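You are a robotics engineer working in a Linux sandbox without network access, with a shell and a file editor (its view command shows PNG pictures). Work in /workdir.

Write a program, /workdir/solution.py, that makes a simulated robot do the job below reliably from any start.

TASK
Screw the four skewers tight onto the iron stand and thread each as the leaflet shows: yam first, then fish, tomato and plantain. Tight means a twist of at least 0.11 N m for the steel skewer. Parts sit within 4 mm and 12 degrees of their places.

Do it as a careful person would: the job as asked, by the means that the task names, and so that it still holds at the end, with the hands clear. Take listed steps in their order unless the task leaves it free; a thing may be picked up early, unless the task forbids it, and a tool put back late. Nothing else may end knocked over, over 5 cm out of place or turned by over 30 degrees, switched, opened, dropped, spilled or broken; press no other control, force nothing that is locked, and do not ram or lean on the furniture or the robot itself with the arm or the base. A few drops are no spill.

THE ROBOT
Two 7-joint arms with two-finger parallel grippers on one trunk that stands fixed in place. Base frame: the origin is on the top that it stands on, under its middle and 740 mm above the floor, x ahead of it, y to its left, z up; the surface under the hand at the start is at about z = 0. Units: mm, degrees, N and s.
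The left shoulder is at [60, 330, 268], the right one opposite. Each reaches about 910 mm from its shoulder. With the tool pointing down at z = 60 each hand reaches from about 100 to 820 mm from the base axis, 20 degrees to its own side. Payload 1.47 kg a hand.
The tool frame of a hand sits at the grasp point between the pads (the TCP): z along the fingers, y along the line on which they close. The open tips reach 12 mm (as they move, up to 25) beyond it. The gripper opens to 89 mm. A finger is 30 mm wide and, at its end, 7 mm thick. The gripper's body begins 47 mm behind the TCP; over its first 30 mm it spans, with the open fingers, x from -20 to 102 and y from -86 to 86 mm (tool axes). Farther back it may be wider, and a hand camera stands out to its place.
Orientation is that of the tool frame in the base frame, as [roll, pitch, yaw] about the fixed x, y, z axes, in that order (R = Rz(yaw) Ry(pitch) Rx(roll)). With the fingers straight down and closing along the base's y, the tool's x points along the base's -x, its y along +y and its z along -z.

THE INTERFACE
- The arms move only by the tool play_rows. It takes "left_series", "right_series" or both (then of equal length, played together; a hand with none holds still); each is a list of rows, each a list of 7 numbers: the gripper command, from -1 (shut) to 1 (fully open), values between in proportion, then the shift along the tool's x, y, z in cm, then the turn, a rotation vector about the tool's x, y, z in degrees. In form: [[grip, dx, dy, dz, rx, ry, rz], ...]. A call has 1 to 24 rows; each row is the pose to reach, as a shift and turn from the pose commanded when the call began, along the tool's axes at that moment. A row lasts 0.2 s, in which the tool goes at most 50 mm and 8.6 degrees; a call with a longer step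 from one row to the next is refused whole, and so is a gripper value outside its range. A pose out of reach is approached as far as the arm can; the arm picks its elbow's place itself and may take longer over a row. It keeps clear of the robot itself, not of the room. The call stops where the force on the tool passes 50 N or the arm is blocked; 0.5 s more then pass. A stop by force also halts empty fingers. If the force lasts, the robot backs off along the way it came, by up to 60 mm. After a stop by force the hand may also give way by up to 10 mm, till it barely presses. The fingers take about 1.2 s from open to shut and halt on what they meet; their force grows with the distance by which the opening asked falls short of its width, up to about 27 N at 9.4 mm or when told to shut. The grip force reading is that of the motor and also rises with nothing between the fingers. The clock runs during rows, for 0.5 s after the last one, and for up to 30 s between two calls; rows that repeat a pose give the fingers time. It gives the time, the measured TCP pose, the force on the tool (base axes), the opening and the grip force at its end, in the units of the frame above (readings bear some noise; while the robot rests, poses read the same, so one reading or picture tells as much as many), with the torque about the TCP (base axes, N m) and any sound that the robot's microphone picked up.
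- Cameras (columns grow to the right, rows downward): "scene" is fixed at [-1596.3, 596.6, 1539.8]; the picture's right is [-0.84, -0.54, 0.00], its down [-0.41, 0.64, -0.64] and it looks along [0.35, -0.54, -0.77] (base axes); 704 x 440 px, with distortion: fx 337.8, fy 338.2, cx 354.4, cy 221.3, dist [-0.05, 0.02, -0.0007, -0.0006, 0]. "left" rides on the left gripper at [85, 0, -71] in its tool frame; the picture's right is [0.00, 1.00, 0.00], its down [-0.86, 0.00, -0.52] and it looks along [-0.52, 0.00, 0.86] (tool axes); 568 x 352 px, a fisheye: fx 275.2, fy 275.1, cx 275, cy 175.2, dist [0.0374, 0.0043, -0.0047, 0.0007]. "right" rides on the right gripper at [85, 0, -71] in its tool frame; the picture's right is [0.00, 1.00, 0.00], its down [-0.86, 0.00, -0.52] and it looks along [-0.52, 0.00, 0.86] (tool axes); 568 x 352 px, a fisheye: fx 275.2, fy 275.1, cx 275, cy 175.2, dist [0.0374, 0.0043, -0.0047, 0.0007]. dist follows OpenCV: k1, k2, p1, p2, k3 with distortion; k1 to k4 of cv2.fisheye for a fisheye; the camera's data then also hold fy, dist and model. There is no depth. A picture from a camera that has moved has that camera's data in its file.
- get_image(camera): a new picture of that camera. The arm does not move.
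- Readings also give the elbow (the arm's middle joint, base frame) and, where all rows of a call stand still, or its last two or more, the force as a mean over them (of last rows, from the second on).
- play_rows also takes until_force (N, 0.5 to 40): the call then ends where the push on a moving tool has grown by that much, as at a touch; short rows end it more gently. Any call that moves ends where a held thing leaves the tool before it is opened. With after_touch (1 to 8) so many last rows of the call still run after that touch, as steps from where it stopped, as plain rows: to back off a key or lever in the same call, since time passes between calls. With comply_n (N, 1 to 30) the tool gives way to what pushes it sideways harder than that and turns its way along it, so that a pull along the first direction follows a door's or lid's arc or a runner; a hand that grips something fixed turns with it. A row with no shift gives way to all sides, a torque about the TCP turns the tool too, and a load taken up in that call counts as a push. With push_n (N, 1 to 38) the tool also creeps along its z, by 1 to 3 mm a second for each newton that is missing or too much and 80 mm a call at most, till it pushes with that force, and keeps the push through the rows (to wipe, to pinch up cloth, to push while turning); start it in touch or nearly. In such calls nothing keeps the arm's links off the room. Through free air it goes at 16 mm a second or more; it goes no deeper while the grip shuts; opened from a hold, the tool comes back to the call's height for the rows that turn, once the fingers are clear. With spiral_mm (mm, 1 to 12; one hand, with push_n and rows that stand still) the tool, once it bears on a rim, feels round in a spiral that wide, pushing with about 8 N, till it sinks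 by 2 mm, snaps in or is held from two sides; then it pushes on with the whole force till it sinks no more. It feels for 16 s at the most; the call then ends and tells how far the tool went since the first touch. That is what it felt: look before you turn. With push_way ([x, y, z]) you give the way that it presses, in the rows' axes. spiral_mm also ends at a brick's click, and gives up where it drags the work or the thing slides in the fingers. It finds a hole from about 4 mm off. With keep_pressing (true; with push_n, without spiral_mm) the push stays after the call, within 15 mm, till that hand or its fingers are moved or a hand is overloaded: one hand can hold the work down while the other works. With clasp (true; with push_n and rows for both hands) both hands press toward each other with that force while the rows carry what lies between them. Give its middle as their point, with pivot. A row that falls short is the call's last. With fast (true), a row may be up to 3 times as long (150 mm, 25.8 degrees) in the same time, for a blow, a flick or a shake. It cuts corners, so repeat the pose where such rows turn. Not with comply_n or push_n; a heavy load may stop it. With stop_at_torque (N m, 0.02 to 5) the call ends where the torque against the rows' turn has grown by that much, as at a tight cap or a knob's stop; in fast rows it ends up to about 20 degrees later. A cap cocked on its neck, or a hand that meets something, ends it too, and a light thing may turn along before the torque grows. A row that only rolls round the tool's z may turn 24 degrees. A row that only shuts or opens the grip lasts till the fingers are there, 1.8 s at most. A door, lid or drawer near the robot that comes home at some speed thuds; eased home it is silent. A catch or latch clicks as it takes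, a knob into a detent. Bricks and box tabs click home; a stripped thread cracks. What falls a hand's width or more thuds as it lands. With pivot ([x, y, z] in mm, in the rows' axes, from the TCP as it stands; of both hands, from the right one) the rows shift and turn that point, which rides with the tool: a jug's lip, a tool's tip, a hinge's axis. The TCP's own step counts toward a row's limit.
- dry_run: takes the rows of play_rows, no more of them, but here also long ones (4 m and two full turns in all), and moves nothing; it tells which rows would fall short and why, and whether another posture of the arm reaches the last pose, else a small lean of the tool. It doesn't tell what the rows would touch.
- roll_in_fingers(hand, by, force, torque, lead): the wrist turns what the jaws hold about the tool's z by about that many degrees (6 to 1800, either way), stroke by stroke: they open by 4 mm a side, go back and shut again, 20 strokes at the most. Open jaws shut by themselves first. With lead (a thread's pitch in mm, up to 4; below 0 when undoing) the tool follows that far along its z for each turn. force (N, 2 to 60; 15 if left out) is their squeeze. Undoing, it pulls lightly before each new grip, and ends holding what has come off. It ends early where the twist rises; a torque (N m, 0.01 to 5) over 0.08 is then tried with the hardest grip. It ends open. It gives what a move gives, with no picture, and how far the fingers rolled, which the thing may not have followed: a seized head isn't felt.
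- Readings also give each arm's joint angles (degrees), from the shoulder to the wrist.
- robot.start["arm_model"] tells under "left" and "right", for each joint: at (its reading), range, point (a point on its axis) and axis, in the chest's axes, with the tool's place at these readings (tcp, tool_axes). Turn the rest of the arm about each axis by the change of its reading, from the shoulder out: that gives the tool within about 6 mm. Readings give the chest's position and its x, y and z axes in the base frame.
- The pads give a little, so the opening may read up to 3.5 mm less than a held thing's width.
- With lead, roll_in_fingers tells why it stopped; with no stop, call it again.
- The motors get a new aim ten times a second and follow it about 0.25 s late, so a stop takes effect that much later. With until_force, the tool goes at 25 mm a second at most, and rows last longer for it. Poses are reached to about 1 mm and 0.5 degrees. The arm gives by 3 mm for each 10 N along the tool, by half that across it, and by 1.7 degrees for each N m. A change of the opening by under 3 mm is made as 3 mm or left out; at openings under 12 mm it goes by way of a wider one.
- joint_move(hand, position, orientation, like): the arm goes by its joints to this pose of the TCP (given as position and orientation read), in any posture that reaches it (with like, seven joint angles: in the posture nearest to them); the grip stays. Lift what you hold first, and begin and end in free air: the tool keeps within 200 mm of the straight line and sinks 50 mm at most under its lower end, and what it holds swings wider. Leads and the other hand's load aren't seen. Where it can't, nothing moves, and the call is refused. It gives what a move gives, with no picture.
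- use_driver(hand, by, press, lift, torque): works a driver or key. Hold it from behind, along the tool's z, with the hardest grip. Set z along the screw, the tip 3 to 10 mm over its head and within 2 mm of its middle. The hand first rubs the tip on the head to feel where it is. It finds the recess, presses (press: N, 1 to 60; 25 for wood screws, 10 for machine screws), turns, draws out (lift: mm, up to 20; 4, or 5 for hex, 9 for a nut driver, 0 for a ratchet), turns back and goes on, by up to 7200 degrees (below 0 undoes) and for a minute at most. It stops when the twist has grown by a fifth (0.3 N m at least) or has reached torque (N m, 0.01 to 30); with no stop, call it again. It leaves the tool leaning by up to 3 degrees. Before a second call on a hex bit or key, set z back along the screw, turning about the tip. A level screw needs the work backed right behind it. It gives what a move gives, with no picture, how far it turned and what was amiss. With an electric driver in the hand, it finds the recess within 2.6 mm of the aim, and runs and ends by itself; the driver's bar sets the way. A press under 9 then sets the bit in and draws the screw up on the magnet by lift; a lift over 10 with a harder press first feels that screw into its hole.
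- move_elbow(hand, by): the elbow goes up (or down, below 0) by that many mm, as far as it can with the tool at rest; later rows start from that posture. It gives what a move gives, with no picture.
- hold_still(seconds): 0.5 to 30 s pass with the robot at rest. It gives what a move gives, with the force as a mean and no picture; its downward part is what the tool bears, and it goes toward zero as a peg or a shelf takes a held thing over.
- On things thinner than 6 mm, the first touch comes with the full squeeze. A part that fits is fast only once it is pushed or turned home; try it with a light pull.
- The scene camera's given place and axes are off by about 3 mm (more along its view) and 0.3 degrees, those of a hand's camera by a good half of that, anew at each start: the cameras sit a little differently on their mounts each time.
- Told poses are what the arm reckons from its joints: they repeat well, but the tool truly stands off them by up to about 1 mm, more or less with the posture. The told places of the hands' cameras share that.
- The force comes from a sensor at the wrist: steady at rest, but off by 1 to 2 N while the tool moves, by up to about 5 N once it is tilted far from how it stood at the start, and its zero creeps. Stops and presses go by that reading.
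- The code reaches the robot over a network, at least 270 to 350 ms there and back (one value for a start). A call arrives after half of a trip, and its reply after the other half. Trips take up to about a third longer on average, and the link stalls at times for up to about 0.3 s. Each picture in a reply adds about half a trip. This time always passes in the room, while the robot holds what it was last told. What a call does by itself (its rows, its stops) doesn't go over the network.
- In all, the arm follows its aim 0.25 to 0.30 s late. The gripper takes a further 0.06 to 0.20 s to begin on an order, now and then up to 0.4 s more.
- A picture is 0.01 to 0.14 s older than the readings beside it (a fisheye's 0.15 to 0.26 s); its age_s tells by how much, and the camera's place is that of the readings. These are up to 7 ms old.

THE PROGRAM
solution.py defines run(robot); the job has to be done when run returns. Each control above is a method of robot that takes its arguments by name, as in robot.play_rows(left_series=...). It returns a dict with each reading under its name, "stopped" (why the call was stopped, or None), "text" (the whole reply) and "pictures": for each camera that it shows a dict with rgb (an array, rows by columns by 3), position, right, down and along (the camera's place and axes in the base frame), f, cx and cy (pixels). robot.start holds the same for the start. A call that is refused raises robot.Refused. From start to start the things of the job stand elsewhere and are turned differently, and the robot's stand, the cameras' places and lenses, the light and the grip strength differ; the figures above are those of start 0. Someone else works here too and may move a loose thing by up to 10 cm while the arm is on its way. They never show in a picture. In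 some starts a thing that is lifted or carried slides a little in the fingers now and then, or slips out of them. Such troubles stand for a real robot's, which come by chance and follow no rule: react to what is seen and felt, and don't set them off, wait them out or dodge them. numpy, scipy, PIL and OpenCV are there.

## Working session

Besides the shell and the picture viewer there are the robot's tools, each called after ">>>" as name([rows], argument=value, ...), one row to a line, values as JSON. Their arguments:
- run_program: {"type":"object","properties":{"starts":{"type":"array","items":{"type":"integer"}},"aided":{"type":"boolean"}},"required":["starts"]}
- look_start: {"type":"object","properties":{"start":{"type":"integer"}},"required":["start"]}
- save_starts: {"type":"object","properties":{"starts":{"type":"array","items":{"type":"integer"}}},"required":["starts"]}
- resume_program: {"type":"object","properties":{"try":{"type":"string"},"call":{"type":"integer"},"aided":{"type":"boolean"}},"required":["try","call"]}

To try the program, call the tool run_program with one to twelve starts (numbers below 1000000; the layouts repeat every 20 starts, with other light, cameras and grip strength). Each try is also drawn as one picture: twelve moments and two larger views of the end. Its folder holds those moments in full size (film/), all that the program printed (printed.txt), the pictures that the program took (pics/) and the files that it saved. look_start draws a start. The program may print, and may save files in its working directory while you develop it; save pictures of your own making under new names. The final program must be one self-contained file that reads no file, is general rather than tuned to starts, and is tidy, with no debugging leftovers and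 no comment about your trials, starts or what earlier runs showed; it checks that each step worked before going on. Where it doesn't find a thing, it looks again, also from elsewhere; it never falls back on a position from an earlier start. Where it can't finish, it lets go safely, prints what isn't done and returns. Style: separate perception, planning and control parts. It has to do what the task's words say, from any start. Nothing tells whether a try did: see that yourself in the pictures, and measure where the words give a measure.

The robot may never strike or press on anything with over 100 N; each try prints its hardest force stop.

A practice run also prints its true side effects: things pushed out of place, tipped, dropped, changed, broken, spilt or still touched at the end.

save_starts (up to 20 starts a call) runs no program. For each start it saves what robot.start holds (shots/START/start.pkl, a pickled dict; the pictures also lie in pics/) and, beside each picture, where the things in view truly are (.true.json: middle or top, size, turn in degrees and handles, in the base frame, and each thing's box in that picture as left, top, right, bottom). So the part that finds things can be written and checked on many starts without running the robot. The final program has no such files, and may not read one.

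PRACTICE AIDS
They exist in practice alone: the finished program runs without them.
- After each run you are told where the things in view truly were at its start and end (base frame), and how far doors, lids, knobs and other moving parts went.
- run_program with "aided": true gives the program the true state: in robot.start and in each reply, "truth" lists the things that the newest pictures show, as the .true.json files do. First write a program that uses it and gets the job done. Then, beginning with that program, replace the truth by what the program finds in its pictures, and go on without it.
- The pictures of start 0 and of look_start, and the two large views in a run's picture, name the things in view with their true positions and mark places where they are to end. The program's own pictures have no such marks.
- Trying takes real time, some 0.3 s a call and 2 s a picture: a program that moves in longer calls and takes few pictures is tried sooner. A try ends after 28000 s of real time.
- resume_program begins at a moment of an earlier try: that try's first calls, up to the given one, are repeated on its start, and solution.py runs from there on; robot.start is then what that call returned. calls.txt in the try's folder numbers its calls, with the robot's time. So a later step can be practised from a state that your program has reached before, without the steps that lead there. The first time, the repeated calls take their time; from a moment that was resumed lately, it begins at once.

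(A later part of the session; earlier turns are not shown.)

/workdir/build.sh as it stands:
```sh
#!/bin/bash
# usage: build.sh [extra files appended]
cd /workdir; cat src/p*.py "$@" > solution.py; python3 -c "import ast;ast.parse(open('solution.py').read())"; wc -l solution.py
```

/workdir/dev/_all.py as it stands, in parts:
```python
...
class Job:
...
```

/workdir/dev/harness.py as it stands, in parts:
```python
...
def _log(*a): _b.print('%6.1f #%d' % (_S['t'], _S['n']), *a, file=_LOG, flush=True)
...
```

```bash
cd /workdir; ./build.sh dev/harness.py; cat dev/t29.py; cat dev/t30.py; cat dev/t8.py; cat dev/t5.py
```

```text
1699 solution.py
from rv import *
import collections
R=collections.defaultdict(list)
for d in sorted(sum((glob.glob('/workdir/runs/'+p) for p in sys.argv[1:]),[])):
    M=meta(d); hist=collections.defaultdict(list)
    for m in M:
        st=tr(m,'stand')
        if not st: continue
        st=st[0]
        for t in m['truth']:
            if t['name'][:4] in('yam ','fish') and apart(t['centre'],st['centre'])<70 and t['centre'][2]>35:
                k=int(((bearing(np.array(t['centre'][:2])-st['centre'][:2])-st['yaw'])%360)//90)
                hist[t['name'][:4],k].append((t['centre'][2]>120,m['tag'],round(wrap(t['yaw']-st['yaw'],90)),round(wrap(bearing(m['R'][:2,1])-st['yaw'],90))))
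    for key,h in hist.items():
        held=[x for x in h if x[0] and x[1]=='carry_to_skewer']; on=[x for x in h if not x[0]]
        if held and on:
            R[key[0]].append((held[0][3],held[0][2],on[0][2],on[-1][2]))
            if abs(on[-1][2])>=8: print(d[-3:],key,'hand',held[0][3],'held',held[0][2],'on',[x[2] for i,x in enumerate(on) if i==0 or x[2]!=on[i-1][2]])
for k,v in R.items():
    a=np.array(v,float); print(k,len(a),'hand',a[:,0].std(),'held',a[:,1].mean(),a[:,1].std(),'drop',(a[:,2]-a[:,1]).mean(),(a[:,2]-a[:,1]).std(),'later',(a[:,3]-a[:,2]).mean(),(a[:,3]-a[:,2]).std(),'end>12',np.mean(abs(a[:,3])>12))
from rv import *
import re,collections
rows=[]
for d in sorted(sum((glob.glob('/workdir/runs/'+p) for p in sys.argv[1:]),[])):
    M=meta(d); L=open(d+'/log.txt').read().split('\n')
    for i,l in enumerate(L):
        m=re.search(r'#(\d+) lower_over_tip \((\w+), \[(.*?)\], (\S+)\) -> True pos \[(.*?)\] F \[(.*?)\] gap (\S+) sq (\S+)',l)
        if not m: continue
        n=int(m.group(1)); after=[x for x in M if x['n']>n and x['tag']=='sits_on_skewer'][:1]; before=[x for x in M if x['n']<n and x['tag']=='carry_to_skewer'][-1:]
        s=re.search(r'shows_on_skewer \((\w+)','\n'.join(L[i:i+4]))
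        if not(after and before and s) or s.group(1) not in('yam','fish'): continue
        pos=np.array(m.group(5).split(),float); F=np.array(m.group(6).split(),float)
        a=[t for t in tr(after[0],s.group(1)) if apart(t['centre'],pos)<8]; b=[t for t in tr(before[0],s.group(1)) if t['centre'][2]>120]; st=tr(after[0],'stand')
        if not(a and b and st): continue
        R=before[0]['R']; hy=bearing(R[:2,1]); prev=int(re.search(r'#(\d+)',L[i-1]).group(1))
        off=R.T@(np.array(b[0]['centre'])-before[0]['p']); off2=R.T@(np.array(a[0]['centre'])-pos)
        rows.append((s.group(1)=='fish',wrap(a[0]['yaw']-hy,90),wrap(b[0]['yaw']-hy,90),b[0]['tilt'],n-prev,float(m.group(7)),float(m.group(8)),pos[2],*off,*off2[:2],wrap(b[0]['yaw']-hy,180)))
a=np.array(rows,float); names='end held tilt calls gap sq z ox oy oz ex ey held180'.split()
for f in(0,1):
    x=a[a[:,0]==f][:,1:]; print('fish' if f else 'yam',len(x))
    for i,nm in enumerate(names[1:],1): print('  %-7s mean %.1f sd %.1f  corr %.2f  corr abs %.2f'%(nm,x[:,i].mean(),x[:,i].std(),np.corrcoef(x[:,0],x[:,i])[0,1],np.corrcoef(abs(x[:,0]),x[:,i])[0,1]))
    print(x[abs(x[:,0])>7.5].round(1))
import glob,re,sys
for f in sorted(glob.glob('/workdir/runs/'+sys.argv[1]+'/log.txt')):
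    out='';
    for l in open(f):
        if 'turn_foot' in l: out+=('*' if '(20.00)' in l else '')+l.split('-> ')[1].split()[0]+' '
        if ' tighten ' in l: out+='| '
    print(f[-11:-8],out)
from rv import *
for d in sorted(glob.glob('/workdir/runs/'+sys.argv[1])):
    M=meta(d); out={}
    for m in M:
        st=tr(m,'stand')
        if not st: continue
        st=st[0]
        for t in m['truth']:
            if t is not st and apart(t['centre'],st['centre'])<70 and 35<t['centre'][2]<118 and m['tag']=='sits_on_skewer':
                k=int(((bearing(np.array(t['centre'][:2])-st['centre'][:2])-st['yaw'])%360)//90)
                out[(t['name'][:4],k)]=(round(wrap(t['yaw']-st['yaw'],90)),t['tilt'],t['centre'][2])
    print(d[-3:],' | '.join(n+' '+' '.join('%d/%d'%out[(n,k)][:2] if (n,k) in out else '-' for k in range(4)) for n in('yam ','fish','cher','plan')))
```

>>> run_program(starts=[507,520,521,522,523,524], aided=true)

```text
start 507: the program ran to its end; ended at 1240 s after 658 calls; force stops 0; side effects: none; picture: runs/039_start507/film.png
truly, at the start (base frame, mm): iron skewer stand middle [267.0, -183.0, 13.0], turned 77.0 degrees; yam chunk middle [209.0, 152.0, 15.0], turned -90.0 degrees; fish chunk middle [196.0, -357.0, 15.0], turned -91.0 degrees; cherry tomato middle [195.0, -423.0, 17.0], turned -91.0 degrees; plantain chunk middle [273.0, 152.0, 14.0], turned -90.0 degrees; yam chunk middle [209.0, 94.0, 15.0], turned -90.0 degrees; fish chunk middle [254.0, -358.0, 15.0], turned -91.0 degrees; cherry tomato middle [252.0, -424.0, 17.0], turned -91.0 degrees; plantain chunk middle [273.0, 94.0, 14.0], turned -90.0 degrees; yam chunk middle [209.0, 36.0, 15.0], turned -90.0 degrees; fish chunk middle [312.0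, -359.0, 15.0], turned -91.0 degrees; cherry tomato middle [310.0, -425.0, 17.0], turned -91.0 degrees; plantain chunk middle [273.0, 36.0, 14.0], turned -90.0 degrees; yam chunk middle [209.0, -22.0, 15.0], turned -90.0 degrees; fish chunk middle [370.0, -360.0, 15.0], turned -91.0 degrees; cherry tomato middle [368.0, -426.0, 17.0], turned -91.0 degrees
truly, at the end (base frame, mm): iron skewer stand middle [267.0, -182.0, 13.0], turned 76.0 degrees; yam chunk middle [238.0, -135.0, 43.0], turned -97.0 degrees; fish chunk middle [314.0, -153.0, 65.0], turned -104.0 degrees; cherry tomato middle [314.0, -154.0, 88.0], turned -110.0 degrees; plantain chunk middle [238.0, -135.0, 110.0], turned -103.0 degrees; yam chunk middle [295.0, -229.0, 43.0], turned -97.0 degrees; fish chunk middle [238.0, -134.0, 65.0], turned -105.0 degrees; cherry tomato middle [238.0, -135.0, 88.0], turned -105.0 degrees; plantain chunk middle [296.0, -229.0, 110.0], turned -104.0 degrees; yam chunk middle [220.0, -210.0, 43.0], turned -104.0 degrees; plantain chunk middle [219.0, -211.0, 110.0], turned -103.0 degrees; yam chunk middle [314.0, -153.0, 43.0], turned -104.0 degrees; fish chunk middle [219.0, -211.0, 65.0], turned -102.0 degrees; cherry tomato middle [219.0, -210.0, 88.0], turned -111.0 degrees; plantain chunk middle [314.0, -153.0, 110.0], turned 162.0 degrees; steel skewer middle [314.0, -153.0, 78.0], turned -88.0 degrees
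Done. The skewers took 0.22, 0.21, 0.20, 0.21 N m.

start 520: the program ran to its end; ended at 1375 s after 743 calls; force stops 0; side effects: none; picture: runs/039_start520/film.png
truly, at the start (base frame, mm): iron skewer stand middle [247.0, -154.0, 13.0], turned -84.0 degrees; yam chunk middle [209.0, 202.0, 15.0], turned -90.0 degrees; fish chunk middle [198.0, -312.0, 15.0], turned -90.0 degrees; cherry tomato middle [198.0, -378.0, 17.0], turned -90.0 degrees; plantain chunk middle [273.0, 202.0, 14.0], turned -90.0 degrees; yam chunk middle [209.0, 144.0, 15.0], turned -90.0 degrees; fish chunk middle [256.0, -312.0, 15.0], turned -90.0 degrees; cherry tomato middle [256.0, -378.0, 17.0], turned -90.0 degrees; plantain chunk middle [273.0, 144.0, 14.0], turned -90.0 degrees; yam chunk middle [209.0, 86.0, 15.0], turned -90.0 degrees; fish chunk middle [314.0, -312.0, 15.0], turned -90.0 degrees; cherry tomato middle [314.0, -378.0, 17.0], turned -90.0 degrees; plantain chunk middle [273.0, 86.0, 14.0], turned -90.0 degrees; yam chunk middle [209.0, 28.0, 15.0], turned -90.0 degrees; fish chunk middle [372.0, -312.0, 15.0], turned -90.0 degrees; cherry tomato middle [372.0, -378.0, 17.0], turned -90.0 degrees
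truly, at the end (base frame, mm): iron skewer stand middle [248.0, -154.0, 13.0], turned -84.0 degrees; yam chunk middle [282.0, -111.0, 43.0], turned -84.0 degrees; fish chunk middle [282.0, -111.0, 65.0], turned -85.0 degrees; cherry tomato middle [282.0, -110.0, 88.0], turned -84.0 degrees; plantain chunk middle [205.0, -119.0, 110.0], turned -83.0 degrees; fish chunk middle [205.0, -119.0, 65.0], turned -80.0 degrees; cherry tomato middle [204.0, -119.0, 88.0], turned -83.0 degrees; plantain chunk middle [290.0, -188.0, 110.0], turned -83.0 degrees; yam chunk middle [214.0, -197.0, 43.0], turned -83.0 degrees; plantain chunk middle [213.0, -197.0, 110.0], turned -83.0 degrees; yam chunk middle [205.0, -120.0, 43.0], turned -82.0 degrees; fish chunk middle [213.0, -197.0, 65.0], turned -82.0 degrees; cherry tomato middle [213.0, -196.0, 88.0], turned -83.0 degrees; plantain chunk middle [282.0, -111.0, 110.0], turned -42.0 degrees; steel skewer middle [282.0, -111.0, 78.0], turned -90.0 degrees; steel skewer middle [205.0, -119.0, 78.0], turned -90.0 degrees
A part is no longer where it was seen; looking for it again.
Done. The skewers took 0.25, 0.22, 0.23, 0.22 N m.

start 521: the program ran to its end; ended at 1247 s after 660 calls; force stops 0; side effects: none; picture: runs/039_start521/film.png
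truly, at the start (base frame, mm): iron skewer stand middle [351.0, -168.0, 13.0], turned -90.0 degrees; yam chunk middle [259.0, 152.0, 15.0], turned -90.0 degrees; fish chunk middle [248.0, -362.0, 15.0], turned -90.0 degrees; cherry tomato middle [248.0, -428.0, 17.0], turned -90.0 degrees; plantain chunk middle [323.0, 152.0, 14.0], turned -90.0 degrees; yam chunk middle [259.0, 94.0, 15.0], turned -90.0 degrees; fish chunk middle [306.0, -362.0, 15.0], turned -90.0 degrees; cherry tomato middle [306.0, -428.0, 17.0], turned -90.0 degrees; plantain chunk middle [323.0, 94.0, 14.0], turned -90.0 degrees; yam chunk middle [259.0, 36.0, 15.0], turned -90.0 degrees; fish chunk middle [364.0, -362.0, 15.0], turned -90.0 degrees; cherry tomato middle [364.0, -428.0, 17.0], turned -90.0 degrees; plantain chunk middle [323.0, 36.0, 14.0], turned -90.0 degrees; yam chunk middle [259.0, -22.0, 15.0], turned -90.0 degrees; fish chunk middle [422.0, -362.0, 15.0], turned -90.0 degrees; cherry tomato middle [422.0, -428.0, 17.0], turned -90.0 degrees
truly, at the end (base frame, mm): iron skewer stand middle [350.0, -169.0, 13.0], turned -90.0 degrees; yam chunk middle [390.0, -130.0, 43.0], turned -87.0 degrees; fish chunk middle [390.0, -129.0, 65.0], turned -89.0 degrees; cherry tomato middle [389.0, -129.0, 88.0], turned -90.0 degrees; plantain chunk middle [312.0, -130.0, 110.0], turned -90.0 degrees; yam chunk middle [312.0, -130.0, 43.0], turned -84.0 degrees; fish chunk middle [312.0, -129.0, 65.0], turned -90.0 degrees; cherry tomato middle [312.0, -129.0, 88.0], turned -90.0 degrees; plantain chunk middle [389.0, -208.0, 110.0], turned -90.0 degrees; plantain chunk middle [311.0, -208.0, 110.0], turned -90.0 degrees; yam chunk middle [310.0, -208.0, 43.0], turned -92.0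 degrees; fish chunk middle [311.0, -207.0, 65.0], turned -85.0 degrees; cherry tomato middle [311.0, -207.0, 88.0], turned -91.0 degrees; plantain chunk middle [390.0, -130.0, 110.0], turned -44.0 degrees; steel skewer middle [389.0, -130.0, 78.0], turned -90.0 degrees; steel skewer middle [311.0, -130.0, 78.0], turned -90.0 degrees
Done. The skewers took 0.29, 0.27, 0.25, 0.23 N m.

start 522: the program ran to its end; ended at 1233 s after 656 calls; force stops 0; side effects: none; picture: runs/039_start522/film.png
truly, at the start (base frame, mm): iron skewer stand middle [306.0, -188.0, 13.0], turned -87.0 degrees; yam chunk middle [259.0, 152.0, 15.0], turned -90.0 degrees; fish chunk middle [246.0, -359.0, 15.0], turned -86.0 degrees; cherry tomato middle [251.0, -425.0, 17.0], turned -86.0 degrees; plantain chunk middle [323.0, 152.0, 14.0], turned -90.0 degrees; yam chunk middle [259.0, 94.0, 15.0], turned -90.0 degrees; fish chunk middle [304.0, -355.0, 15.0], turned -86.0 degrees; cherry tomato middle [309.0, -421.0, 17.0], turned -86.0 degrees; plantain chunk middle [323.0, 94.0, 14.0], turned -90.0 degrees; yam chunk middle [259.0, 36.0, 15.0], turned -90.0 degrees; fish chunk middle [362.0, -351.0, 15.0], turned -86.0 degrees; cherry tomato middle [367.0, -416.0, 17.0], turned -86.0 degrees; plantain chunk middle [341.0, 34.0, 14.0], turned 171.0 degrees; yam chunk middle [259.0, -22.0, 15.0], turned -90.0 degrees; fish chunk middle [420.0, -346.0, 15.0], turned -86.0 degrees; cherry tomato middle [425.0, -412.0, 17.0], turned -86.0 degrees
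truly, at the end (base frame, mm): iron skewer stand middle [306.0, -187.0, 13.0], turned -88.0 degrees; yam chunk middle [344.0, -146.0, 43.0], turned -88.0 degrees; fish chunk middle [344.0, -146.0, 65.0], turned -88.0 degrees; cherry tomato middle [343.0, -146.0, 88.0], turned -77.0 degrees; plantain chunk middle [344.0, -147.0, 110.0], turned -88.0 degrees; yam chunk middle [266.0, -150.0, 43.0], turned -83.0 degrees; fish chunk middle [265.0, -149.0, 65.0], turned -77.0 degrees; cherry tomato middle [265.0, -149.0, 88.0], turned -81.0 degrees; plantain chunk middle [266.0, -150.0, 110.0], turned -88.0 degrees; yam chunk middle [346.0, -225.0, 43.0], turned -89.0 degrees; fish chunk middle [346.0, -225.0, 65.0], turned -89.0 degrees; plantain chunk middle [268.0, -228.0, 110.0], turned 170.0 degrees; yam chunk middle [269.0, -227.0, 43.0], turned -88.0 degrees; fish chunk middle [269.0, -228.0, 65.0], turned -83.0 degrees; cherry tomato middle [269.0, -227.0, 88.0], turned -81.0 degrees; plantain chunk middle [347.0, -225.0, 110.0], turned -76.0 degrees
Done. The skewers took 0.28, 0.24, 0.24, 0.26 N m.

start 523: the program ran to its end; ended at 1203 s after 648 calls; force stops 0; side effects: none; picture: runs/039_start523/film.png
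truly, at the start (base frame, mm): iron skewer stand middle [302.0, -120.0, 13.0], turned -91.0 degrees; yam chunk middle [259.0, 202.0, 15.0], turned -90.0 degrees; fish chunk middle [252.0, -303.0, 15.0], turned -98.0 degrees; cherry tomato middle [243.0, -368.0, 17.0], turned -98.0 degrees; plantain chunk middle [323.0, 202.0, 14.0], turned -90.0 degrees; yam chunk middle [259.0, 144.0, 15.0], turned -90.0 degrees; fish chunk middle [310.0, -311.0, 15.0], turned -98.0 degrees; cherry tomato middle [301.0, -376.0, 17.0], turned -98.0 degrees; plantain chunk middle [323.0, 144.0, 14.0], turned -90.0 degrees; yam chunk middle [259.0, 86.0, 15.0], turned -90.0 degrees; fish chunk middle [367.0, -319.0, 15.0], turned -98.0 degrees; cherry tomato middle [358.0, -384.0, 17.0], turned -98.0 degrees; plantain chunk middle [323.0, 86.0, 14.0], turned -90.0 degrees; yam chunk middle [259.0, 28.0, 15.0], turned -90.0 degrees; fish chunk middle [425.0, -327.0, 15.0], turned -98.0 degrees; cherry tomato middle [416.0, -392.0, 17.0], turned -98.0 degrees
truly, at the end (base frame, mm): iron skewer stand middle [301.0, -120.0, 13.0], turned -91.0 degrees; fish chunk middle [342.0, -81.0, 65.0], turned -89.0 degrees; cherry tomato middle [341.0, -81.0, 88.0], turned -100.0 degrees; plantain chunk middle [263.0, -81.0, 110.0], turned -91.0 degrees; yam chunk middle [340.0, -159.0, 43.0], turned -87.0 degrees; fish chunk middle [263.0, -81.0, 65.0], turned -93.0 degrees; plantain chunk middle [340.0, -160.0, 110.0], turned -91.0 degrees; yam chunk middle [262.0, -158.0, 43.0], turned -90.0 degrees; fish chunk middle [339.0, -160.0, 65.0], turned -90.0 degrees; cherry tomato middle [340.0, -159.0, 88.0], turned -100.0 degrees; plantain chunk middle [261.0, -159.0, 110.0], turned -91.0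 degrees; yam chunk middle [342.0, -81.0, 43.0], turned -89.0 degrees; fish chunk middle [262.0, -158.0, 65.0], turned -90.0 degrees; cherry tomato middle [262.0, -158.0, 88.0], turned -99.0 degrees; plantain chunk middle [340.0, -82.0, 110.0], turned 134.0 degrees; steel skewer middle [341.0, -82.0, 78.0], turned -90.0 degrees
Done. The skewers took 0.25, 0.29, 0.26, 0.28 N m.

start 524: the program ran to its end; ended at 1330 s after 741 calls; force stops 0; side effects: none; picture: runs/039_start524/film.png
truly, at the start (base frame, mm): iron skewer stand middle [306.0, -184.0, 13.0], turned -97.0 degrees; yam chunk middle [259.0, 152.0, 15.0], turned -90.0 degrees; fish chunk middle [248.0, -362.0, 15.0], turned -90.0 degrees; cherry tomato middle [248.0, -428.0, 17.0], turned -90.0 degrees; plantain chunk middle [323.0, 152.0, 14.0], turned -90.0 degrees; yam chunk middle [259.0, 94.0, 15.0], turned -90.0 degrees; fish chunk middle [306.0, -362.0, 15.0], turned -90.0 degrees; cherry tomato middle [306.0, -428.0, 17.0], turned -90.0 degrees; plantain chunk middle [337.0, 97.0, 14.0], turned -18.0 degrees; yam chunk middle [259.0, 36.0, 15.0], turned -90.0 degrees; fish chunk middle [364.0, -362.0, 15.0], turned -90.0 degrees; cherry tomato middle [364.0, -428.0, 17.0], turned -90.0 degrees; plantain chunk middle [323.0, 36.0, 14.0], turned -90.0 degrees; yam chunk middle [259.0, -22.0, 15.0], turned -90.0 degrees; fish chunk middle [422.0, -362.0, 15.0], turned -90.0 degrees; cherry tomato middle [422.0, -428.0, 17.0], turned -90.0 degrees
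truly, at the end (base frame, mm): iron skewer stand middle [305.0, -183.0, 13.0], turned -97.0 degrees; yam chunk middle [271.0, -140.0, 43.0], turned -99.0 degrees; fish chunk middle [348.0, -150.0, 65.0], turned -97.0 degrees; cherry tomato middle [349.0, -150.0, 88.0], turned -98.0 degrees; plantain chunk middle [271.0, -140.0, 110.0], turned -97.0 degrees; yam chunk middle [338.0, -227.0, 43.0], turned -92.0 degrees; fish chunk middle [271.0, -139.0, 65.0], turned -100.0 degrees; cherry tomato middle [272.0, -140.0, 88.0], turned -97.0 degrees; plantain chunk middle [338.0, -227.0, 110.0], turned -19.0 degrees; yam chunk middle [261.0, -217.0, 43.0], turned -98.0 degrees; plantain chunk middle [261.0, -217.0, 110.0], turned -96.0 degrees; yam chunk middle [348.0, -150.0, 43.0], turned -97.0 degrees; fish chunk middle [261.0, -217.0, 65.0], turned -98.0 degrees; cherry tomato middle [262.0, -217.0, 88.0], turned -97.0 degrees; plantain chunk middle [348.0, -150.0, 110.0], turned -52.0 degrees; steel skewer middle [348.0, -150.0, 78.0], turned -90.0 degrees
Setback: the fingers closed on no yam.
Done. The skewers took 0.20, 0.22, 0.25, 0.22 N m.
```

View /workdir/runs/039_start507/film.png

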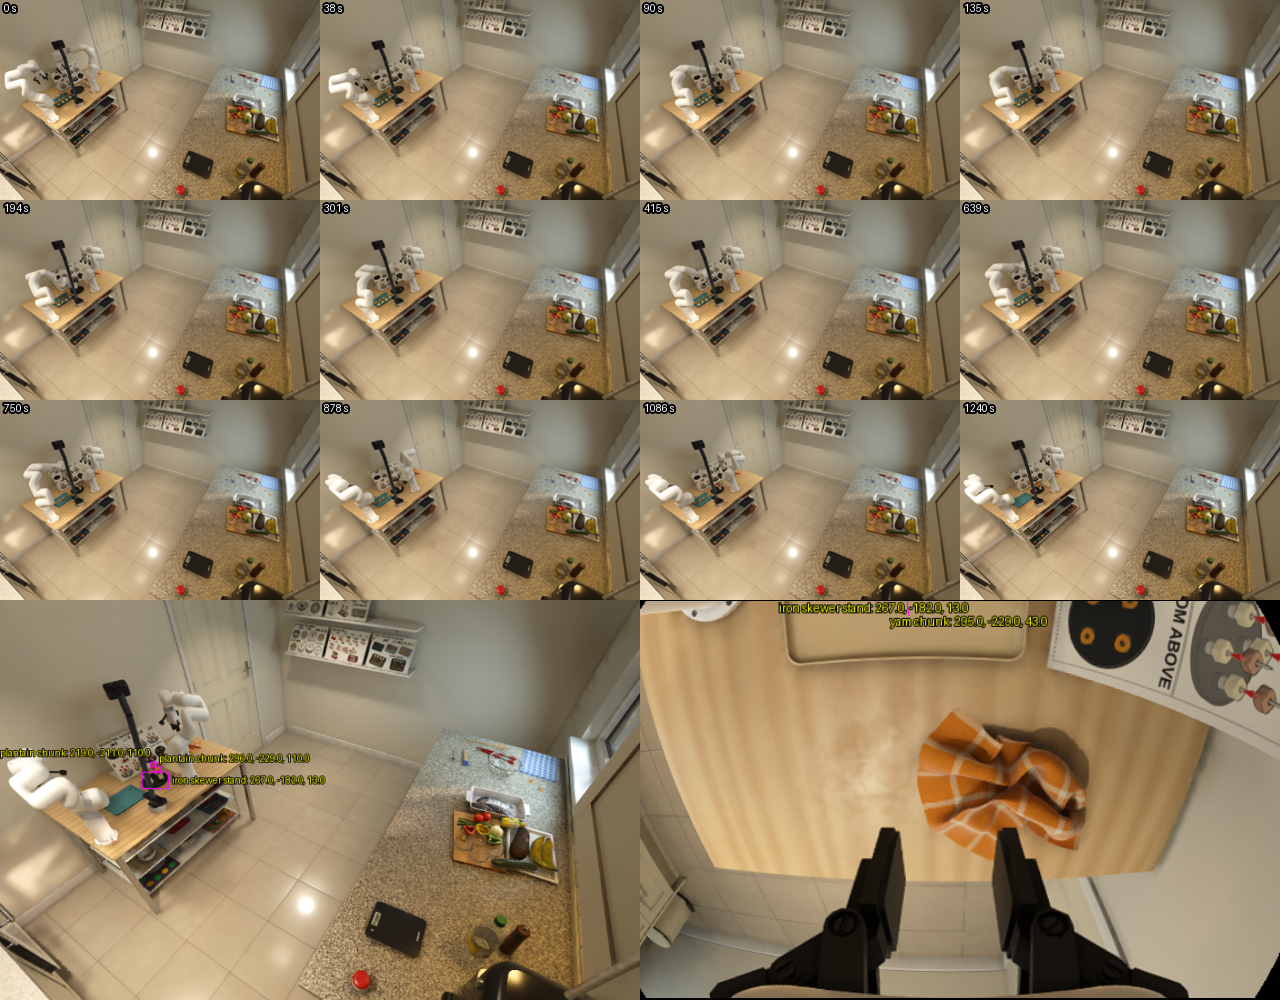

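```bash
cd /workdir/dev; python3 t8.py '039_*'; python3 t5.py '039_*'; python3 t29.py '039_*'; grep -n "feel_down\|PRINT\|STOP" ../runs/039_start507/log.txt | head -40; grep -B6 -A12 "closed on no" ../runs/039_start524/log.txt | cut -c1-260
```

```text
507 0.15 0.16 0.08 0.15 0.22 | 0.07 0.12 0.21 | 0.15 0.20 | 0.12 0.21 | 
520 0.17 0.17 0.08 0.11 0.25 | 0.22 0.21 | 0.17 0.10 0.08 0.14 0.23 | 0.22 0.20 | 
521 0.29 0.23 | 0.27 0.24 | 0.25 0.22 | 0.23 0.19 | 
522 0.28 0.20 | 0.24 0.16 0.09 0.21 | 0.24 0.20 | 0.19 0.26 | 
523 0.20 0.25 | 0.29 0.19 | 0.26 0.23 | 0.28 0.28 | 
524 0.19 0.20 | 0.18 0.22 | 0.25 0.15 0.11 0.24 | 0.14 0.14 0.12 0.17 0.15 0.10 0.22 | 
507 yam  7/0 0/0 7/0 0/0 | fish -1/0 2/0 -3/0 0/0 | cher -1/0 -7/0 -1/0 -6/0 | plan 1/0 1/0 0/0 -
520 yam  8/0 0/0 2/0 1/0 | fish 1/0 -1/0 4/0 2/0 | cher 0/0 0/0 1/0 1/0 | plan 1/0 - 1/0 1/0
521 yam  0/0 3/0 6/0 -2/0 | fish 0/0 1/0 0/0 5/0 | cher 0/0 0/0 0/0 -1/0 | plan 0/0 - 0/0 0/0
522 yam  -1/0 0/0 5/0 0/0 | fish -1/0 0/0 11/0 5/0 | cher 6/0 11/0 7/0 7/0 | plan - 0/0 0/0 -12/0
523 yam  4/0 2/0 -3/0 1/0 | fish 1/0 2/0 -2/0 1/0 | cher -9/0 -9/0 -9/0 -8/0 | plan 0/0 - 0/0 0/0
524 yam  5/0 0/0 -2/0 -1/0 | fish -3/0 0/0 -3/0 -1/0 | cher 0/0 -1/0 0/0 0/0 | plan -12/0 - 0/0 1/0
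520 ('yam ', 0) hand 0 held -5 on [8]
522 ('fish', 2) hand 1 held 1 on [11]
yam  24 hand 0.4330127018922193 held -0.625 1.8888378261071894 drop 2.2916666666666665 4.650082137864759 later 0.08333333333333333 0.759202798262025 end>12 0.0
fish 24 hand 0.372677996249965 held 0.20833333333333334 2.432063024585415 drop 0.625 4.461058357236169 later 0.0 0.0 end>12 0.0
10:  93.1 #49 feel_down (left, [ 0.3 -0.  91.1], [ 220.1 -211.6]) -> 19.00 pos [ 219.3 -211.5  110.1] F [-0.1 -1.4 -2.1] gap 4.8 sq 20.1 q [ 54  27  22 103 -12  52  -8]
22: 253.8 #133 feel_down (left, [ 0.3  0.  91.6], [ 294.8 -229.6]) -> 18.80 pos [ 295.1 -229.6  110.4] F [ 1.2 -1.1 -2.2] gap 4.8 sq 20.5 q [ 52  34  19  91 -13  57 -15]
32: 397.7 #205 feel_down (left, [ 1.1  0.  91.5], [ 237.9 -135.2]) -> 19.70 pos [ 238.3 -134.   111.2] F [ 0.8  0.5 -0.1] gap 4.8 sq 20.4 q [ 42  15  28 120 -10  46 -14]
41: 538.0 #272 feel_down (left, [-0.5  0.  91.6], [ 313.6 -153.8]) -> 20.20 pos [ 313.3 -153.8  111.8] F [ 1.4 -0.1 -3.4] gap 4.8 sq 20.3 q [ 48  23  16 108  -8  50 -22]
190:1239.6 #658 PRINT Done. The skewers took 0.22, 0.21, 0.20, 0.21 N m.
 817.7 #439 slide_of_held ([0.8 0.  5.7]) -> (-0.27, 0.99) 
 817.7 #439 stand_is_in_place (left, view) -> True 
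 825.5 #442 lower_over_tip (left, [ 0.8  0.  27.7], 97.00) -> True pos [ 271.2 -138.3   97. ] F [ 0.  -0.5 -0.2] gap 30.0 sq 5.3 q [ 47  19  20 117  -9  46 -25]
 830.3 #446 shows_on_skewer (yam, [ 271.2 -139.1], 54.00) -> 1.00 
 830.3 #446 sits_on_skewer (left, 1, yam) -> True 
 835.6 #449 confirm (left, yam@[258.3 -21. ]/0 q1.97) -> True 
 848.2 #457 PRINT Setback: the fingers closed on no yam.
 865.1 #468 survey (right) -> None 13: (fish@[ 247.1 -361.4]/3 q1.45, fish@[ 305.5 -361.6]/-3 q1.62, fish@[ 363.3 -361.5]/-3 q1.61, fish@[ 421.4 -361.9]/0 q1.64, plantain@[321.7 152.4]/0 q1.93, plantain@[322.1  36.4]/0 q1.95, plantain@[322.4 -21.9]/0 q1.95, pl
 874.6 #473 survey (left) -> None 13: (fish@[ 247.1 -361.4]/3 q1.45, fish@[ 305.5 -361.6]/-3 q1.62, fish@[ 363.3 -361.5]/-3 q1.61, fish@[ 421.4 -361.9]/0 q1.64, plantain@[321.5 152.7]/0 q1.91, plantain@[322.1  36.8]/0 q1.86, plantain@[322.6 -21.4]/0 q1.93, pla
 880.3 #476 confirm (left, yam@[277.2  29.4]/3 q1.97) -> True 
 886.3 #479 grip_piece (left, Grip(yam@[277.2  29.4]/3 q1.97 3 lean 0 open 45)) -> None pos [277.2  29.9  31.5] F [-0.2 -0.1  0.3] gap 30.0 sq 5.3 q [  34    6   20  150   -4   25 -120]
 887.5 #481 hole_in_hand (left, yam@[277.2  29.4]/3 q1.97) -> [-0.1 -0.   5.5] pos [277.2  29.9  31.5] F [ 0.  -0.2  0.4] gap 30.0 sq 5.3 q [  34    6   20  150   -4   25 -120]
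 892.5 #484 slide_of_held ([-0.1 -0.   5.5]) -> (3.43, 0.99) 
 892.5 #484 stand_is_in_place (left, view) -> True 
 903.3 #489 lower_over_tip (left, [-0.1  0.  30.9], 97.00) -> True pos [ 348.3 -149.2   96.8] F [-0.1  0.1  0.1] gap 30.0 sq 5.1 q [  38   28   24  105  -14   50 -119]
 908.1 #493 shows_on_skewer (yam, [ 348.3 -149. ], 54.00) -> 1.00 
 908.1 #493 sits_on_skewer (left, 0, yam) -> True 
 921.4 #499 sight_stand (right) -> None [ 304.6 -183.3] -7.50 err [-0.4 -0.3] -0.5
 926.4 #502 confirm (right, fish@[ 421.4 -361.5]/3 q1.62) -> True 
```

```bash
cd /workdir; cat > dev/x8.py <<'EOF'


# practice: the rod is held higher than believed, as after a slide in the fingers
_SL = [36.0, 14.0, 26.0, 5.0]
_grip_rod = Job.grip_rod
def _grip_high(job, hand, skewer):
    global ROD_GRIP_HEIGHT
    s = _SL.pop(0) if _SL else 0.0
    ROD_GRIP_HEIGHT = 91.0 + s
    try: foot = _grip_rod(job, hand, skewer)
    finally: ROD_GRIP_HEIGHT = 91.0
    _log('SLIDE', s)
    return foot - [0, 0, s]
Job.grip_rod = _grip_high
Job.thread_layer = lambda job, food: None
EOF
./build.sh dev/harness.py dev/x8.py
```

```text
1714 solution.py
```

>>> run_program(starts=[525,526], aided=true)

```text
start 525: the program ran to its end; ended at 742 s after 401 calls; force stops 0; side effects: none; picture: runs/040_start525/film.png
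truly, at the start (base frame, mm): iron skewer stand middle [324.0, -194.0, 13.0], turned -81.0 degrees; yam chunk middle [257.0, 154.0, 15.0], turned -89.0 degrees; fish chunk middle [251.0, -360.0, 15.0], turned -98.0 degrees; cherry tomato middle [242.0, -426.0, 17.0], turned -98.0 degrees; plantain chunk middle [321.0, 155.0, 14.0], turned -89.0 degrees; yam chunk middle [258.0, 96.0, 15.0], turned -89.0 degrees; fish chunk middle [309.0, -368.0, 15.0], turned -98.0 degrees; cherry tomato middle [300.0, -434.0, 17.0], turned -98.0 degrees; plantain chunk middle [322.0, 97.0, 14.0], turned -89.0 degrees; yam chunk middle [260.0, 38.0, 15.0], turned -89.0 degrees; fish chunk middle [366.0, -376.0, 15.0], turned -98.0 degrees; cherry tomato middle [357.0, -442.0, 17.0], turned -98.0 degrees; plantain chunk middle [341.0, 40.0, 14.0], turned 29.0 degrees; yam chunk middle [261.0, -20.0, 15.0], turned -89.0 degrees; fish chunk middle [424.0, -384.0, 15.0], turned -98.0 degrees; cherry tomato middle [415.0, -450.0, 17.0], turned -98.0 degrees
truly, at the end (base frame, mm): iron skewer stand middle [324.0, -193.0, 13.0], turned -82.0 degrees; yam chunk middle [256.0, 154.0, 15.0], turned -89.0 degrees; fish chunk middle [251.0, -360.0, 15.0], turned -98.0 degrees; cherry tomato middle [242.0, -426.0, 17.0], turned -98.0 degrees; plantain chunk middle [320.0, 156.0, 14.0], turned -89.0 degrees; yam chunk middle [258.0, 96.0, 15.0], turned -89.0 degrees; fish chunk middle [309.0, -368.0, 15.0], turned -98.0 degrees; cherry tomato middle [300.0, -434.0, 17.0], turned -98.0 degrees; plantain chunk middle [322.0, 98.0, 14.0], turned -89.0 degrees; yam chunk middle [259.0, 38.0, 15.0], turned -89.0 degrees; fish chunk middle [366.0, -376.0, 15.0], turned -98.0 degrees; cherry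 tomato middle [357.0, -442.0, 17.0], turned -98.0 degrees; plantain chunk middle [340.0, 40.0, 14.0], turned 29.0 degrees; yam chunk middle [261.0, -20.0, 15.0], turned -89.0 degrees; fish chunk middle [424.0, -384.0, 15.0], turned -98.0 degrees; cherry tomato middle [415.0, -450.0, 17.0], turned -98.0 degrees
Not done: skewer 1 lacks yam, fish, tomato, plantain; skewer 2 lacks yam, fish, tomato, plantain; skewer 3 lacks yam, fish, tomato, plantain; skewer 4 lacks yam, fish, tomato, plantain.

start 526: the program ran to its end; ended at 661 s after 328 calls; force stops 0; side effects: none; picture: runs/040_start526/film.png
truly, at the start (base frame, mm): iron skewer stand middle [298.0, -204.0, 13.0], turned -90.0 degrees; yam chunk middle [259.0, 152.0, 15.0], turned -90.0 degrees; fish chunk middle [248.0, -362.0, 15.0], turned -90.0 degrees; cherry tomato middle [248.0, -428.0, 17.0], turned -90.0 degrees; plantain chunk middle [323.0, 152.0, 14.0], turned -90.0 degrees; yam chunk middle [259.0, 94.0, 15.0], turned -90.0 degrees; fish chunk middle [306.0, -362.0, 15.0], turned -90.0 degrees; cherry tomato middle [306.0, -428.0, 17.0], turned -90.0 degrees; plantain chunk middle [323.0, 94.0, 14.0], turned -90.0 degrees; yam chunk middle [259.0, 36.0, 15.0], turned -90.0 degrees; fish chunk middle [364.0, -362.0, 15.0], turned -90.0 degrees; cherry tomato middle [364.0, -428.0, 17.0], turned -90.0 degrees; plantain chunk middle [323.0, 36.0, 14.0], turned -90.0 degrees; yam chunk middle [259.0, -22.0, 15.0], turned -90.0 degrees; fish chunk middle [422.0, -362.0, 15.0], turned -90.0 degrees; cherry tomato middle [422.0, -428.0, 17.0], turned -90.0 degrees
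truly, at the end (base frame, mm): iron skewer stand middle [298.0, -203.0, 13.0], turned -90.0 degrees; yam chunk middle [259.0, 152.0, 15.0], turned -90.0 degrees; fish chunk middle [248.0, -362.0, 15.0], turned -90.0 degrees; cherry tomato middle [248.0, -428.0, 17.0], turned -90.0 degrees; plantain chunk middle [323.0, 152.0, 14.0], turned -90.0 degrees; yam chunk middle [259.0, 94.0, 15.0], turned -90.0 degrees; fish chunk middle [306.0, -362.0, 15.0], turned -90.0 degrees; cherry tomato middle [306.0, -428.0, 17.0], turned -90.0 degrees; plantain chunk middle [323.0, 94.0, 14.0], turned -90.0 degrees; yam chunk middle [259.0, 36.0, 15.0], turned -90.0 degrees; fish chunk middle [364.0, -362.0, 15.0], turned -90.0 degrees; cherry tomato middle [364.0, -428.0, 17.0], turned -90.0 degrees; plantain chunk middle [323.0, 36.0, 14.0], turned -90.0 degrees; yam chunk middle [259.0, -22.0, 15.0], turned -90.0 degrees; fish chunk middle [422.0, -362.0, 15.0], turned -90.0 degrees; cherry tomato middle [422.0, -428.0, 17.0], turned -90.0 degrees
Not done: skewer 1 lacks yam, fish, tomato, plantain; skewer 2 lacks yam, fish, tomato, plantain; skewer 3 lacks yam, fish, tomato, plantain; skewer 4 lacks yam, fish, tomato, plantain.
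```

```bash
cd /workdir; for s in 525 526; do grep "SLIDE\|feel_down\|PRINT\|STOP\|tighten\|spin_down\|TEXT" runs/040_start$s/log.txt | cut -c1-170; echo; done; cd dev; python3 t30.py '036_*' '039_*'
```

```text
   5.1 #2 TEXT right hand out of reach, approached as far as the arm can: row 1
  60.1 #32 TEXT left hand out of reach, approached as far as the arm can: row 1
  77.8 #45 SLIDE 36.0
  85.6 #49 feel_down (left, [-0.3  0.  90.8], [ 290.7 -237.4]) -> 55.50 pos [ 290.8 -237.9  146.3] F [-0.4  0.7  0.1] gap 4.9 sq 23.3 q [ 70  32  -3  87   2  61 -23]
  97.1 #56 feel_down (left, [ -0.3   0.  124.8], [ 296.7 -237.4]) -> 28.30 pos [ 297.5 -237.5  153.1] F [ 0.1 -0.2  0.2] gap 4.9 sq 23.8 q [ 69  32  -3  86   2  62 -24]
 106.3 #61 feel_down (left, [ -0.3   0.  127.1], [ 290.7 -237.4]) -> 19.10 pos [ 290.  -237.7  146.2] F [-0.2  0.4  0. ] gap 4.9 sq 23.2 q [ 70  32  -2  87   2  61 -23]
 170.6 #88 spin_down (left, 2) -> None pos [ 290.  -237.9  106. ] F [-0.2  0.  -0.3] gap 16.0 sq 0.1 q [ 69  35  -1  89   1  56 -22]
 270.6 #156 tighten (left, 2) -> 0.21 
 290.8 #169 SLIDE 14.0
 305.4 #177 feel_down (left, [-0.4  0.  91.2], [ 367.1 -226.3]) -> 33.40 pos [ 367.6 -226.8  124.6] F [-0.5 -0.6 -0.2] gap 4.9 sq 23.3 q [ 62  38  -1  80   1  61 -30]
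 317.0 #184 feel_down (left, [ -0.4   0.  103.1], [ 373.1 -226.3]) -> 28.20 pos [ 373.  -226.6  131.3] F [-0.4  0.1  0.2] gap 4.9 sq 23.3 q [ 61  38  -1  79   1  63 -30]
 326.0 #189 feel_down (left, [ -0.4   0.  105.3], [ 367.1 -226.3]) -> 19.10 pos [ 368.2 -226.4  124.4] F [-0.3  0.2 -0.3] gap 4.9 sq 23.5 q [ 61  38   0  80   0  62 -29]
 388.2 #216 spin_down (left, 3) -> None pos [ 367.6 -225.4  104.9] F [-0.4  0.5 -0.8] gap 16.0 sq 0.2 q [ 61  39   0  82   0  59 -29]
 418.6 #234 tighten (left, 3) -> 0.21 
 439.1 #247 SLIDE 26.0
 447.4 #251 feel_down (left, [ 0.2  0.  90.7], [ 279.4 -159.9]) -> 45.30 pos [ 279.4 -159.9  136. ] F [-0.2  0.3  0.1] gap 4.9 sq 23.1 q [ 62  18   4 109  -2  53 -23]
 454.6 #255 feel_down (left, [  0.2   0.  114.5], [ 285.4 -159.9]) -> 28.20 pos [ 285.8 -160.4  142.7] F [ 0.   0.1 -0.3] gap 4.9 sq 23.3 q [ 62  18   4 108  -2  54 -24]
 465.2 #261 feel_down (left, [  0.2   0.  116.7], [ 279.4 -159.9]) -> 19.20 pos [ 279.5 -159.8  135.9] F [-0.1  0.1 -0.7] gap 4.9 sq 23.5 q [ 62  18   5 109  -2  53 -23]
 531.5 #288 spin_down (left, 1) -> None pos [ 280.2 -160.   106.3] F [ 0.4  0.2 -0.7] gap 16.0 sq 0.2 q [ 62  21   4 111  -2  48 -23]
 589.8 #327 tighten (left, 1) -> 0.19 
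 612.9 #341 SLIDE 5.0
 625.7 #347 feel_down (left, [ 0.3 -0.  91.5], [ 356.6 -148.4]) -> 24.10 pos [ 357.  -148.3  115.6] F [-0.1  0.1 -0.3] gap 4.9 sq 23.0 q [ 61  25  -3 103   2  52 -33]
 632.9 #351 feel_down (left, [ 0.3  0.  94.1], [ 362.6 -148.4]) -> 28.30 pos [ 362.6 -148.4  122.4] F [ 0.   0.1 -0.3] gap 4.9 sq 23.5 q [ 60  25  -3 102   1  53 -33]
 639.2 #354 feel_down (left, [ 0.3  0.  96.4], [ 356.6 -148.4]) -> 19.10 pos [ 356.6 -147.9  115.5] F [ 0.   0.3 -0.3] gap 4.9 sq 22.8 q [ 60  25  -2 104   1  52 -33]
 706.1 #381 spin_down (left, 0) -> None pos [ 356.5 -148.4  106.6] F [ 0.3  0.1 -0.7] gap 16.0 sq 0.1 q [ 58  25   0 104   0  51 -32]
 736.3 #399 tighten (left, 0) -> 0.24 
 741.8 #401 PRINT Not done: skewer 1 lacks yam, fish, tomato, plantain; skewer 2 lacks yam, fish, tomato, plantain; skewer 3 lacks yam, fish, tomato, plantain; skewer 4 l

  60.3 #31 TEXT left hand out of reach, approached as far as the arm can: row 1
  79.1 #44 SLIDE 36.0
  87.3 #48 feel_down (left, [-0.4  0.  90.8], [ 258.8 -242.1]) -> 55.00 pos [ 259.  -243.2  145.8] F [0.2 0.2 0.3] gap 4.8 sq 26.5 q [ 63  31  10  89  -6  61 -16]
  96.6 #53 feel_down (left, [ -0.4   0.  124.3], [ 264.8 -242.1]) -> 28.30 pos [ 264.6 -242.4  152.6] F [-0.2 -0.4  0.3] gap 4.8 sq 26.5 q [ 63  31  10  88  -6  62 -16]
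 107.9 #59 feel_down (left, [ -0.4   0.  126.6], [ 258.8 -242.1]) -> 19.40 pos [ 258.5 -243.2  146. ] F [ 0.2 -0.4  0.4] gap 4.8 sq 26.3 q [ 63  31  10  89  -6  61 -15]
 172.2 #86 spin_down (left, 2) -> None pos [ 258.6 -241.9  105.8] F [ 0.  -0.3 -0.4] gap 15.9 sq 0.0 q [ 62  34  11  92  -8  56 -14]
 204.2 #104 tighten (left, 2) -> 0.22 
 226.2 #117 SLIDE 14.0
 243.3 #126 feel_down (left, [-0.1 -0.  91.5], [ 336.  -242.5]) -> 33.10 pos [ 336.9 -242.3  124.6] F [ 1.   0.7 -0.2] gap 4.8 sq 26.6 q [ 57  38  10  81  -7  61 -22]
 255.4 #133 feel_down (left, [ -0.1   0.  103.1], [ 342.  -242.5]) -> 28.30 pos [ 341.1 -242.6  131.4] F [ 0.  -0.2  0.8] gap 4.8 sq 26.0 q [ 56  38  10  80  -7  62 -22]
 266.5 #139 feel_down (left, [ -0.1   0.  105.4], [ 336.  -242.5]) -> 19.20 pos [ 336.8 -242.   124.6] F [ 2.7 -2.8 -1.6] gap 4.8 sq 26.4 q [ 56  38  10  81  -7  61 -22]
 330.9 #166 spin_down (left, 3) -> None pos [ 337.3 -242.1  106.5] F [0.2 0.1 0.2] gap 15.9 sq 0.1 q [ 56  40  12  81  -9  60 -21]
 363.2 #184 tighten (left, 3) -> 0.30 
 385.9 #197 SLIDE 26.0
 394.8 #201 feel_down (left, [ 0.3  0.  91.8], [ 258.9 -163.9]) -> 44.80 pos [ 258.9 -163.8  136.6] F [-0.2  0.3  0.3] gap 4.8 sq 26.1 q [ 52  18  18 110  -7  52 -17]
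 402.4 #205 feel_down (left, [  0.3   0.  115.1], [ 264.9 -163.9]) -> 28.40 pos [ 265.1 -164.   143.5] F [ 0.  -0.2  0.3] gap 4.8 sq 26.5 q [ 51  18  18 109  -7  54 -18]
 408.9 #208 feel_down (left, [  0.3   0.  117.5], [ 258.9 -163.9]) -> 19.00 pos [ 258.7 -163.6  136.5] F [-0.2  0.4  0.2] gap 4.8 sq 25.5 q [ 51  18  18 110  -7  52 -17]
 473.7 #235 spin_down (left, 1) -> None pos [ 258.9 -163.7  105.7] F [0.  0.  0.1] gap 15.9 sq 0.0 q [ 51  21  18 112  -9  49 -16]
 505.3 #253 tighten (left, 1) -> 0.21 
 527.9 #266 SLIDE 5.0
 542.9 #273 feel_down (left, [ 0.3  0.  91.3], [ 336.6 -164.2]) -> 23.60 pos [ 336.9 -163.8  114.9] F [0.3 0.4 0.8] gap 4.8 sq 26.0 q [ 54  25   8 103  -4  52 -26]
 550.4 #277 feel_down (left, [ 0.3  0.  93.4], [ 342.6 -164.2]) -> 28.50 pos [ 342.5 -163.9  121.9] F [-0.1 -0.1  0.6] gap 4.8 sq 26.5 q [ 53  25   8 102  -4  53 -27]
 558.6 #281 feel_down (left, [ 0.3  0.  95.9], [ 336.6 -164.2]) -> 19.00 pos [ 336.9 -163.7  114.9] F [ 0.   0.7 -0.1] gap 4.8 sq 26.1 q [ 54  25   8 103  -4  52 -26]
 623.3 #308 spin_down (left, 0) -> None pos [ 336.8 -163.8  106. ] F [ 0.1  0.2 -0.1] gap 15.9 sq 0.2 q [ 53  26   9 103  -5  51 -26]
 655.5 #326 tighten (left, 0) -> 0.24 
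 661.2 #328 PRINT Not done: skewer 1 lacks yam, fish, tomato, plantain; skewer 2 lacks yam, fish, tomato, plantain; skewer 3 lacks yam, fish, tomato, plantain; skewer 4 l

yam 71
  held    mean -0.8 sd 1.7  corr -0.72  corr abs -0.65
  tilt    mean 0.0 sd 0.2  corr -0.15  corr abs -0.02
  calls   mean 2.3 sd 0.7  corr -0.14  corr abs 0.10
  gap     mean 30.0 sd 0.2  corr 0.50  corr abs 0.52
  sq      mean 5.2 sd 1.0  corr 0.36  corr abs 0.38
  z       mean 97.0 sd 0.4  corr -0.07  corr abs -0.06
  ox      mean 0.0 sd 0.6  corr -0.11  corr abs 0.06
  oy      mean -0.0 sd 0.5  corr -0.02  corr abs 0.07
  oz      mean 16.7 sd 1.7  corr -0.18  corr abs -0.21
  ex      mean 0.2 sd 0.8  corr 0.07  corr abs 0.09
  ey      mean -0.1 sd 0.7  corr 0.19  corr abs 0.21
  held180 mean 13.1 sd 82.5  corr 0.58  corr abs 0.50
[[ 7.7 -3.3  0.   2.  30.4  7.  97.5 -1.  -0.7 16.5 -0.5 -0.9 86.7]
 [ 7.9 -2.1  0.   2.  30.4  5.6 97.1  0.1 -0.6 16.9  1.4 -0.2 87.9]
 [ 9.1 -1.9  0.   2.  30.   6.2 97.   0.4 -0.2 16.4  0.8  0.  88.1]
 [10.  -2.   0.   3.  30.   5.7 96.8 -0.2  1.3 15.3 -0.2  1.7 88. ]
 [ 8.2 -3.8  0.   2.  30.4  6.1 96.9  1.8  0.4 17.   2.3  1.1 86.2]
 [ 9.1 -3.9  0.   4.  30.4  6.6 96.9 -0.4 -0.6 16.5 -0.3  0.4 86.1]
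 [ 8.1 -4.9  0.   2.  30.4  6.9 96.3  0.6 -0.5 14.8  0.9 -0.7 85.1]]
fish 71
  held    mean 0.1 sd 2.3  corr -0.42  corr abs -0.10
  tilt    mean 0.0 sd 0.2  corr 0.01  corr abs -0.10
  calls   mean 3.1 sd 1.0  corr 0.10  corr abs 0.17
  gap     mean 28.5 sd 0.3  corr 0.04  corr abs 0.17
  sq      mean 4.9 sd 1.1  corr 0.11  corr abs 0.17
  z       mean 96.9 sd 0.6  corr 0.17  corr abs 0.05
  ox      mean -0.1 sd 0.8  corr -0.03  corr abs -0.06
  oy      mean 0.1 sd 0.4  corr 0.04  corr abs 0.05
  oz      mean 17.0 sd 1.8  corr 0.06  corr abs -0.06
  ex      mean 0.1 sd 0.9  corr -0.05  corr abs 0.02
  ey      mean 0.1 sd 0.7  corr 0.09  corr abs 0.01
  held180 mean -1.2 sd 88.2  corr 0.25  corr abs -0.06
[[ 16.1  -3.9   0.    3.   28.8   6.5  97.3  -0.5   0.   17.2  -1.1   0.4  86.1]
 [ 13.7  -2.3   0.    3.   28.9   4.6  95.8   0.2  -0.3  16.9   0.4  -1.2  87.7]
 [ 10.3   1.3   0.    5.   28.5   4.3  97.4  -1.    0.3  16.8   1.2  -0.1 -88.7]
 [ 10.5   0.5   0.    4.   28.    5.5  98.4   0.1   0.7  17.3   1.2   1.3 -89.5]]
```

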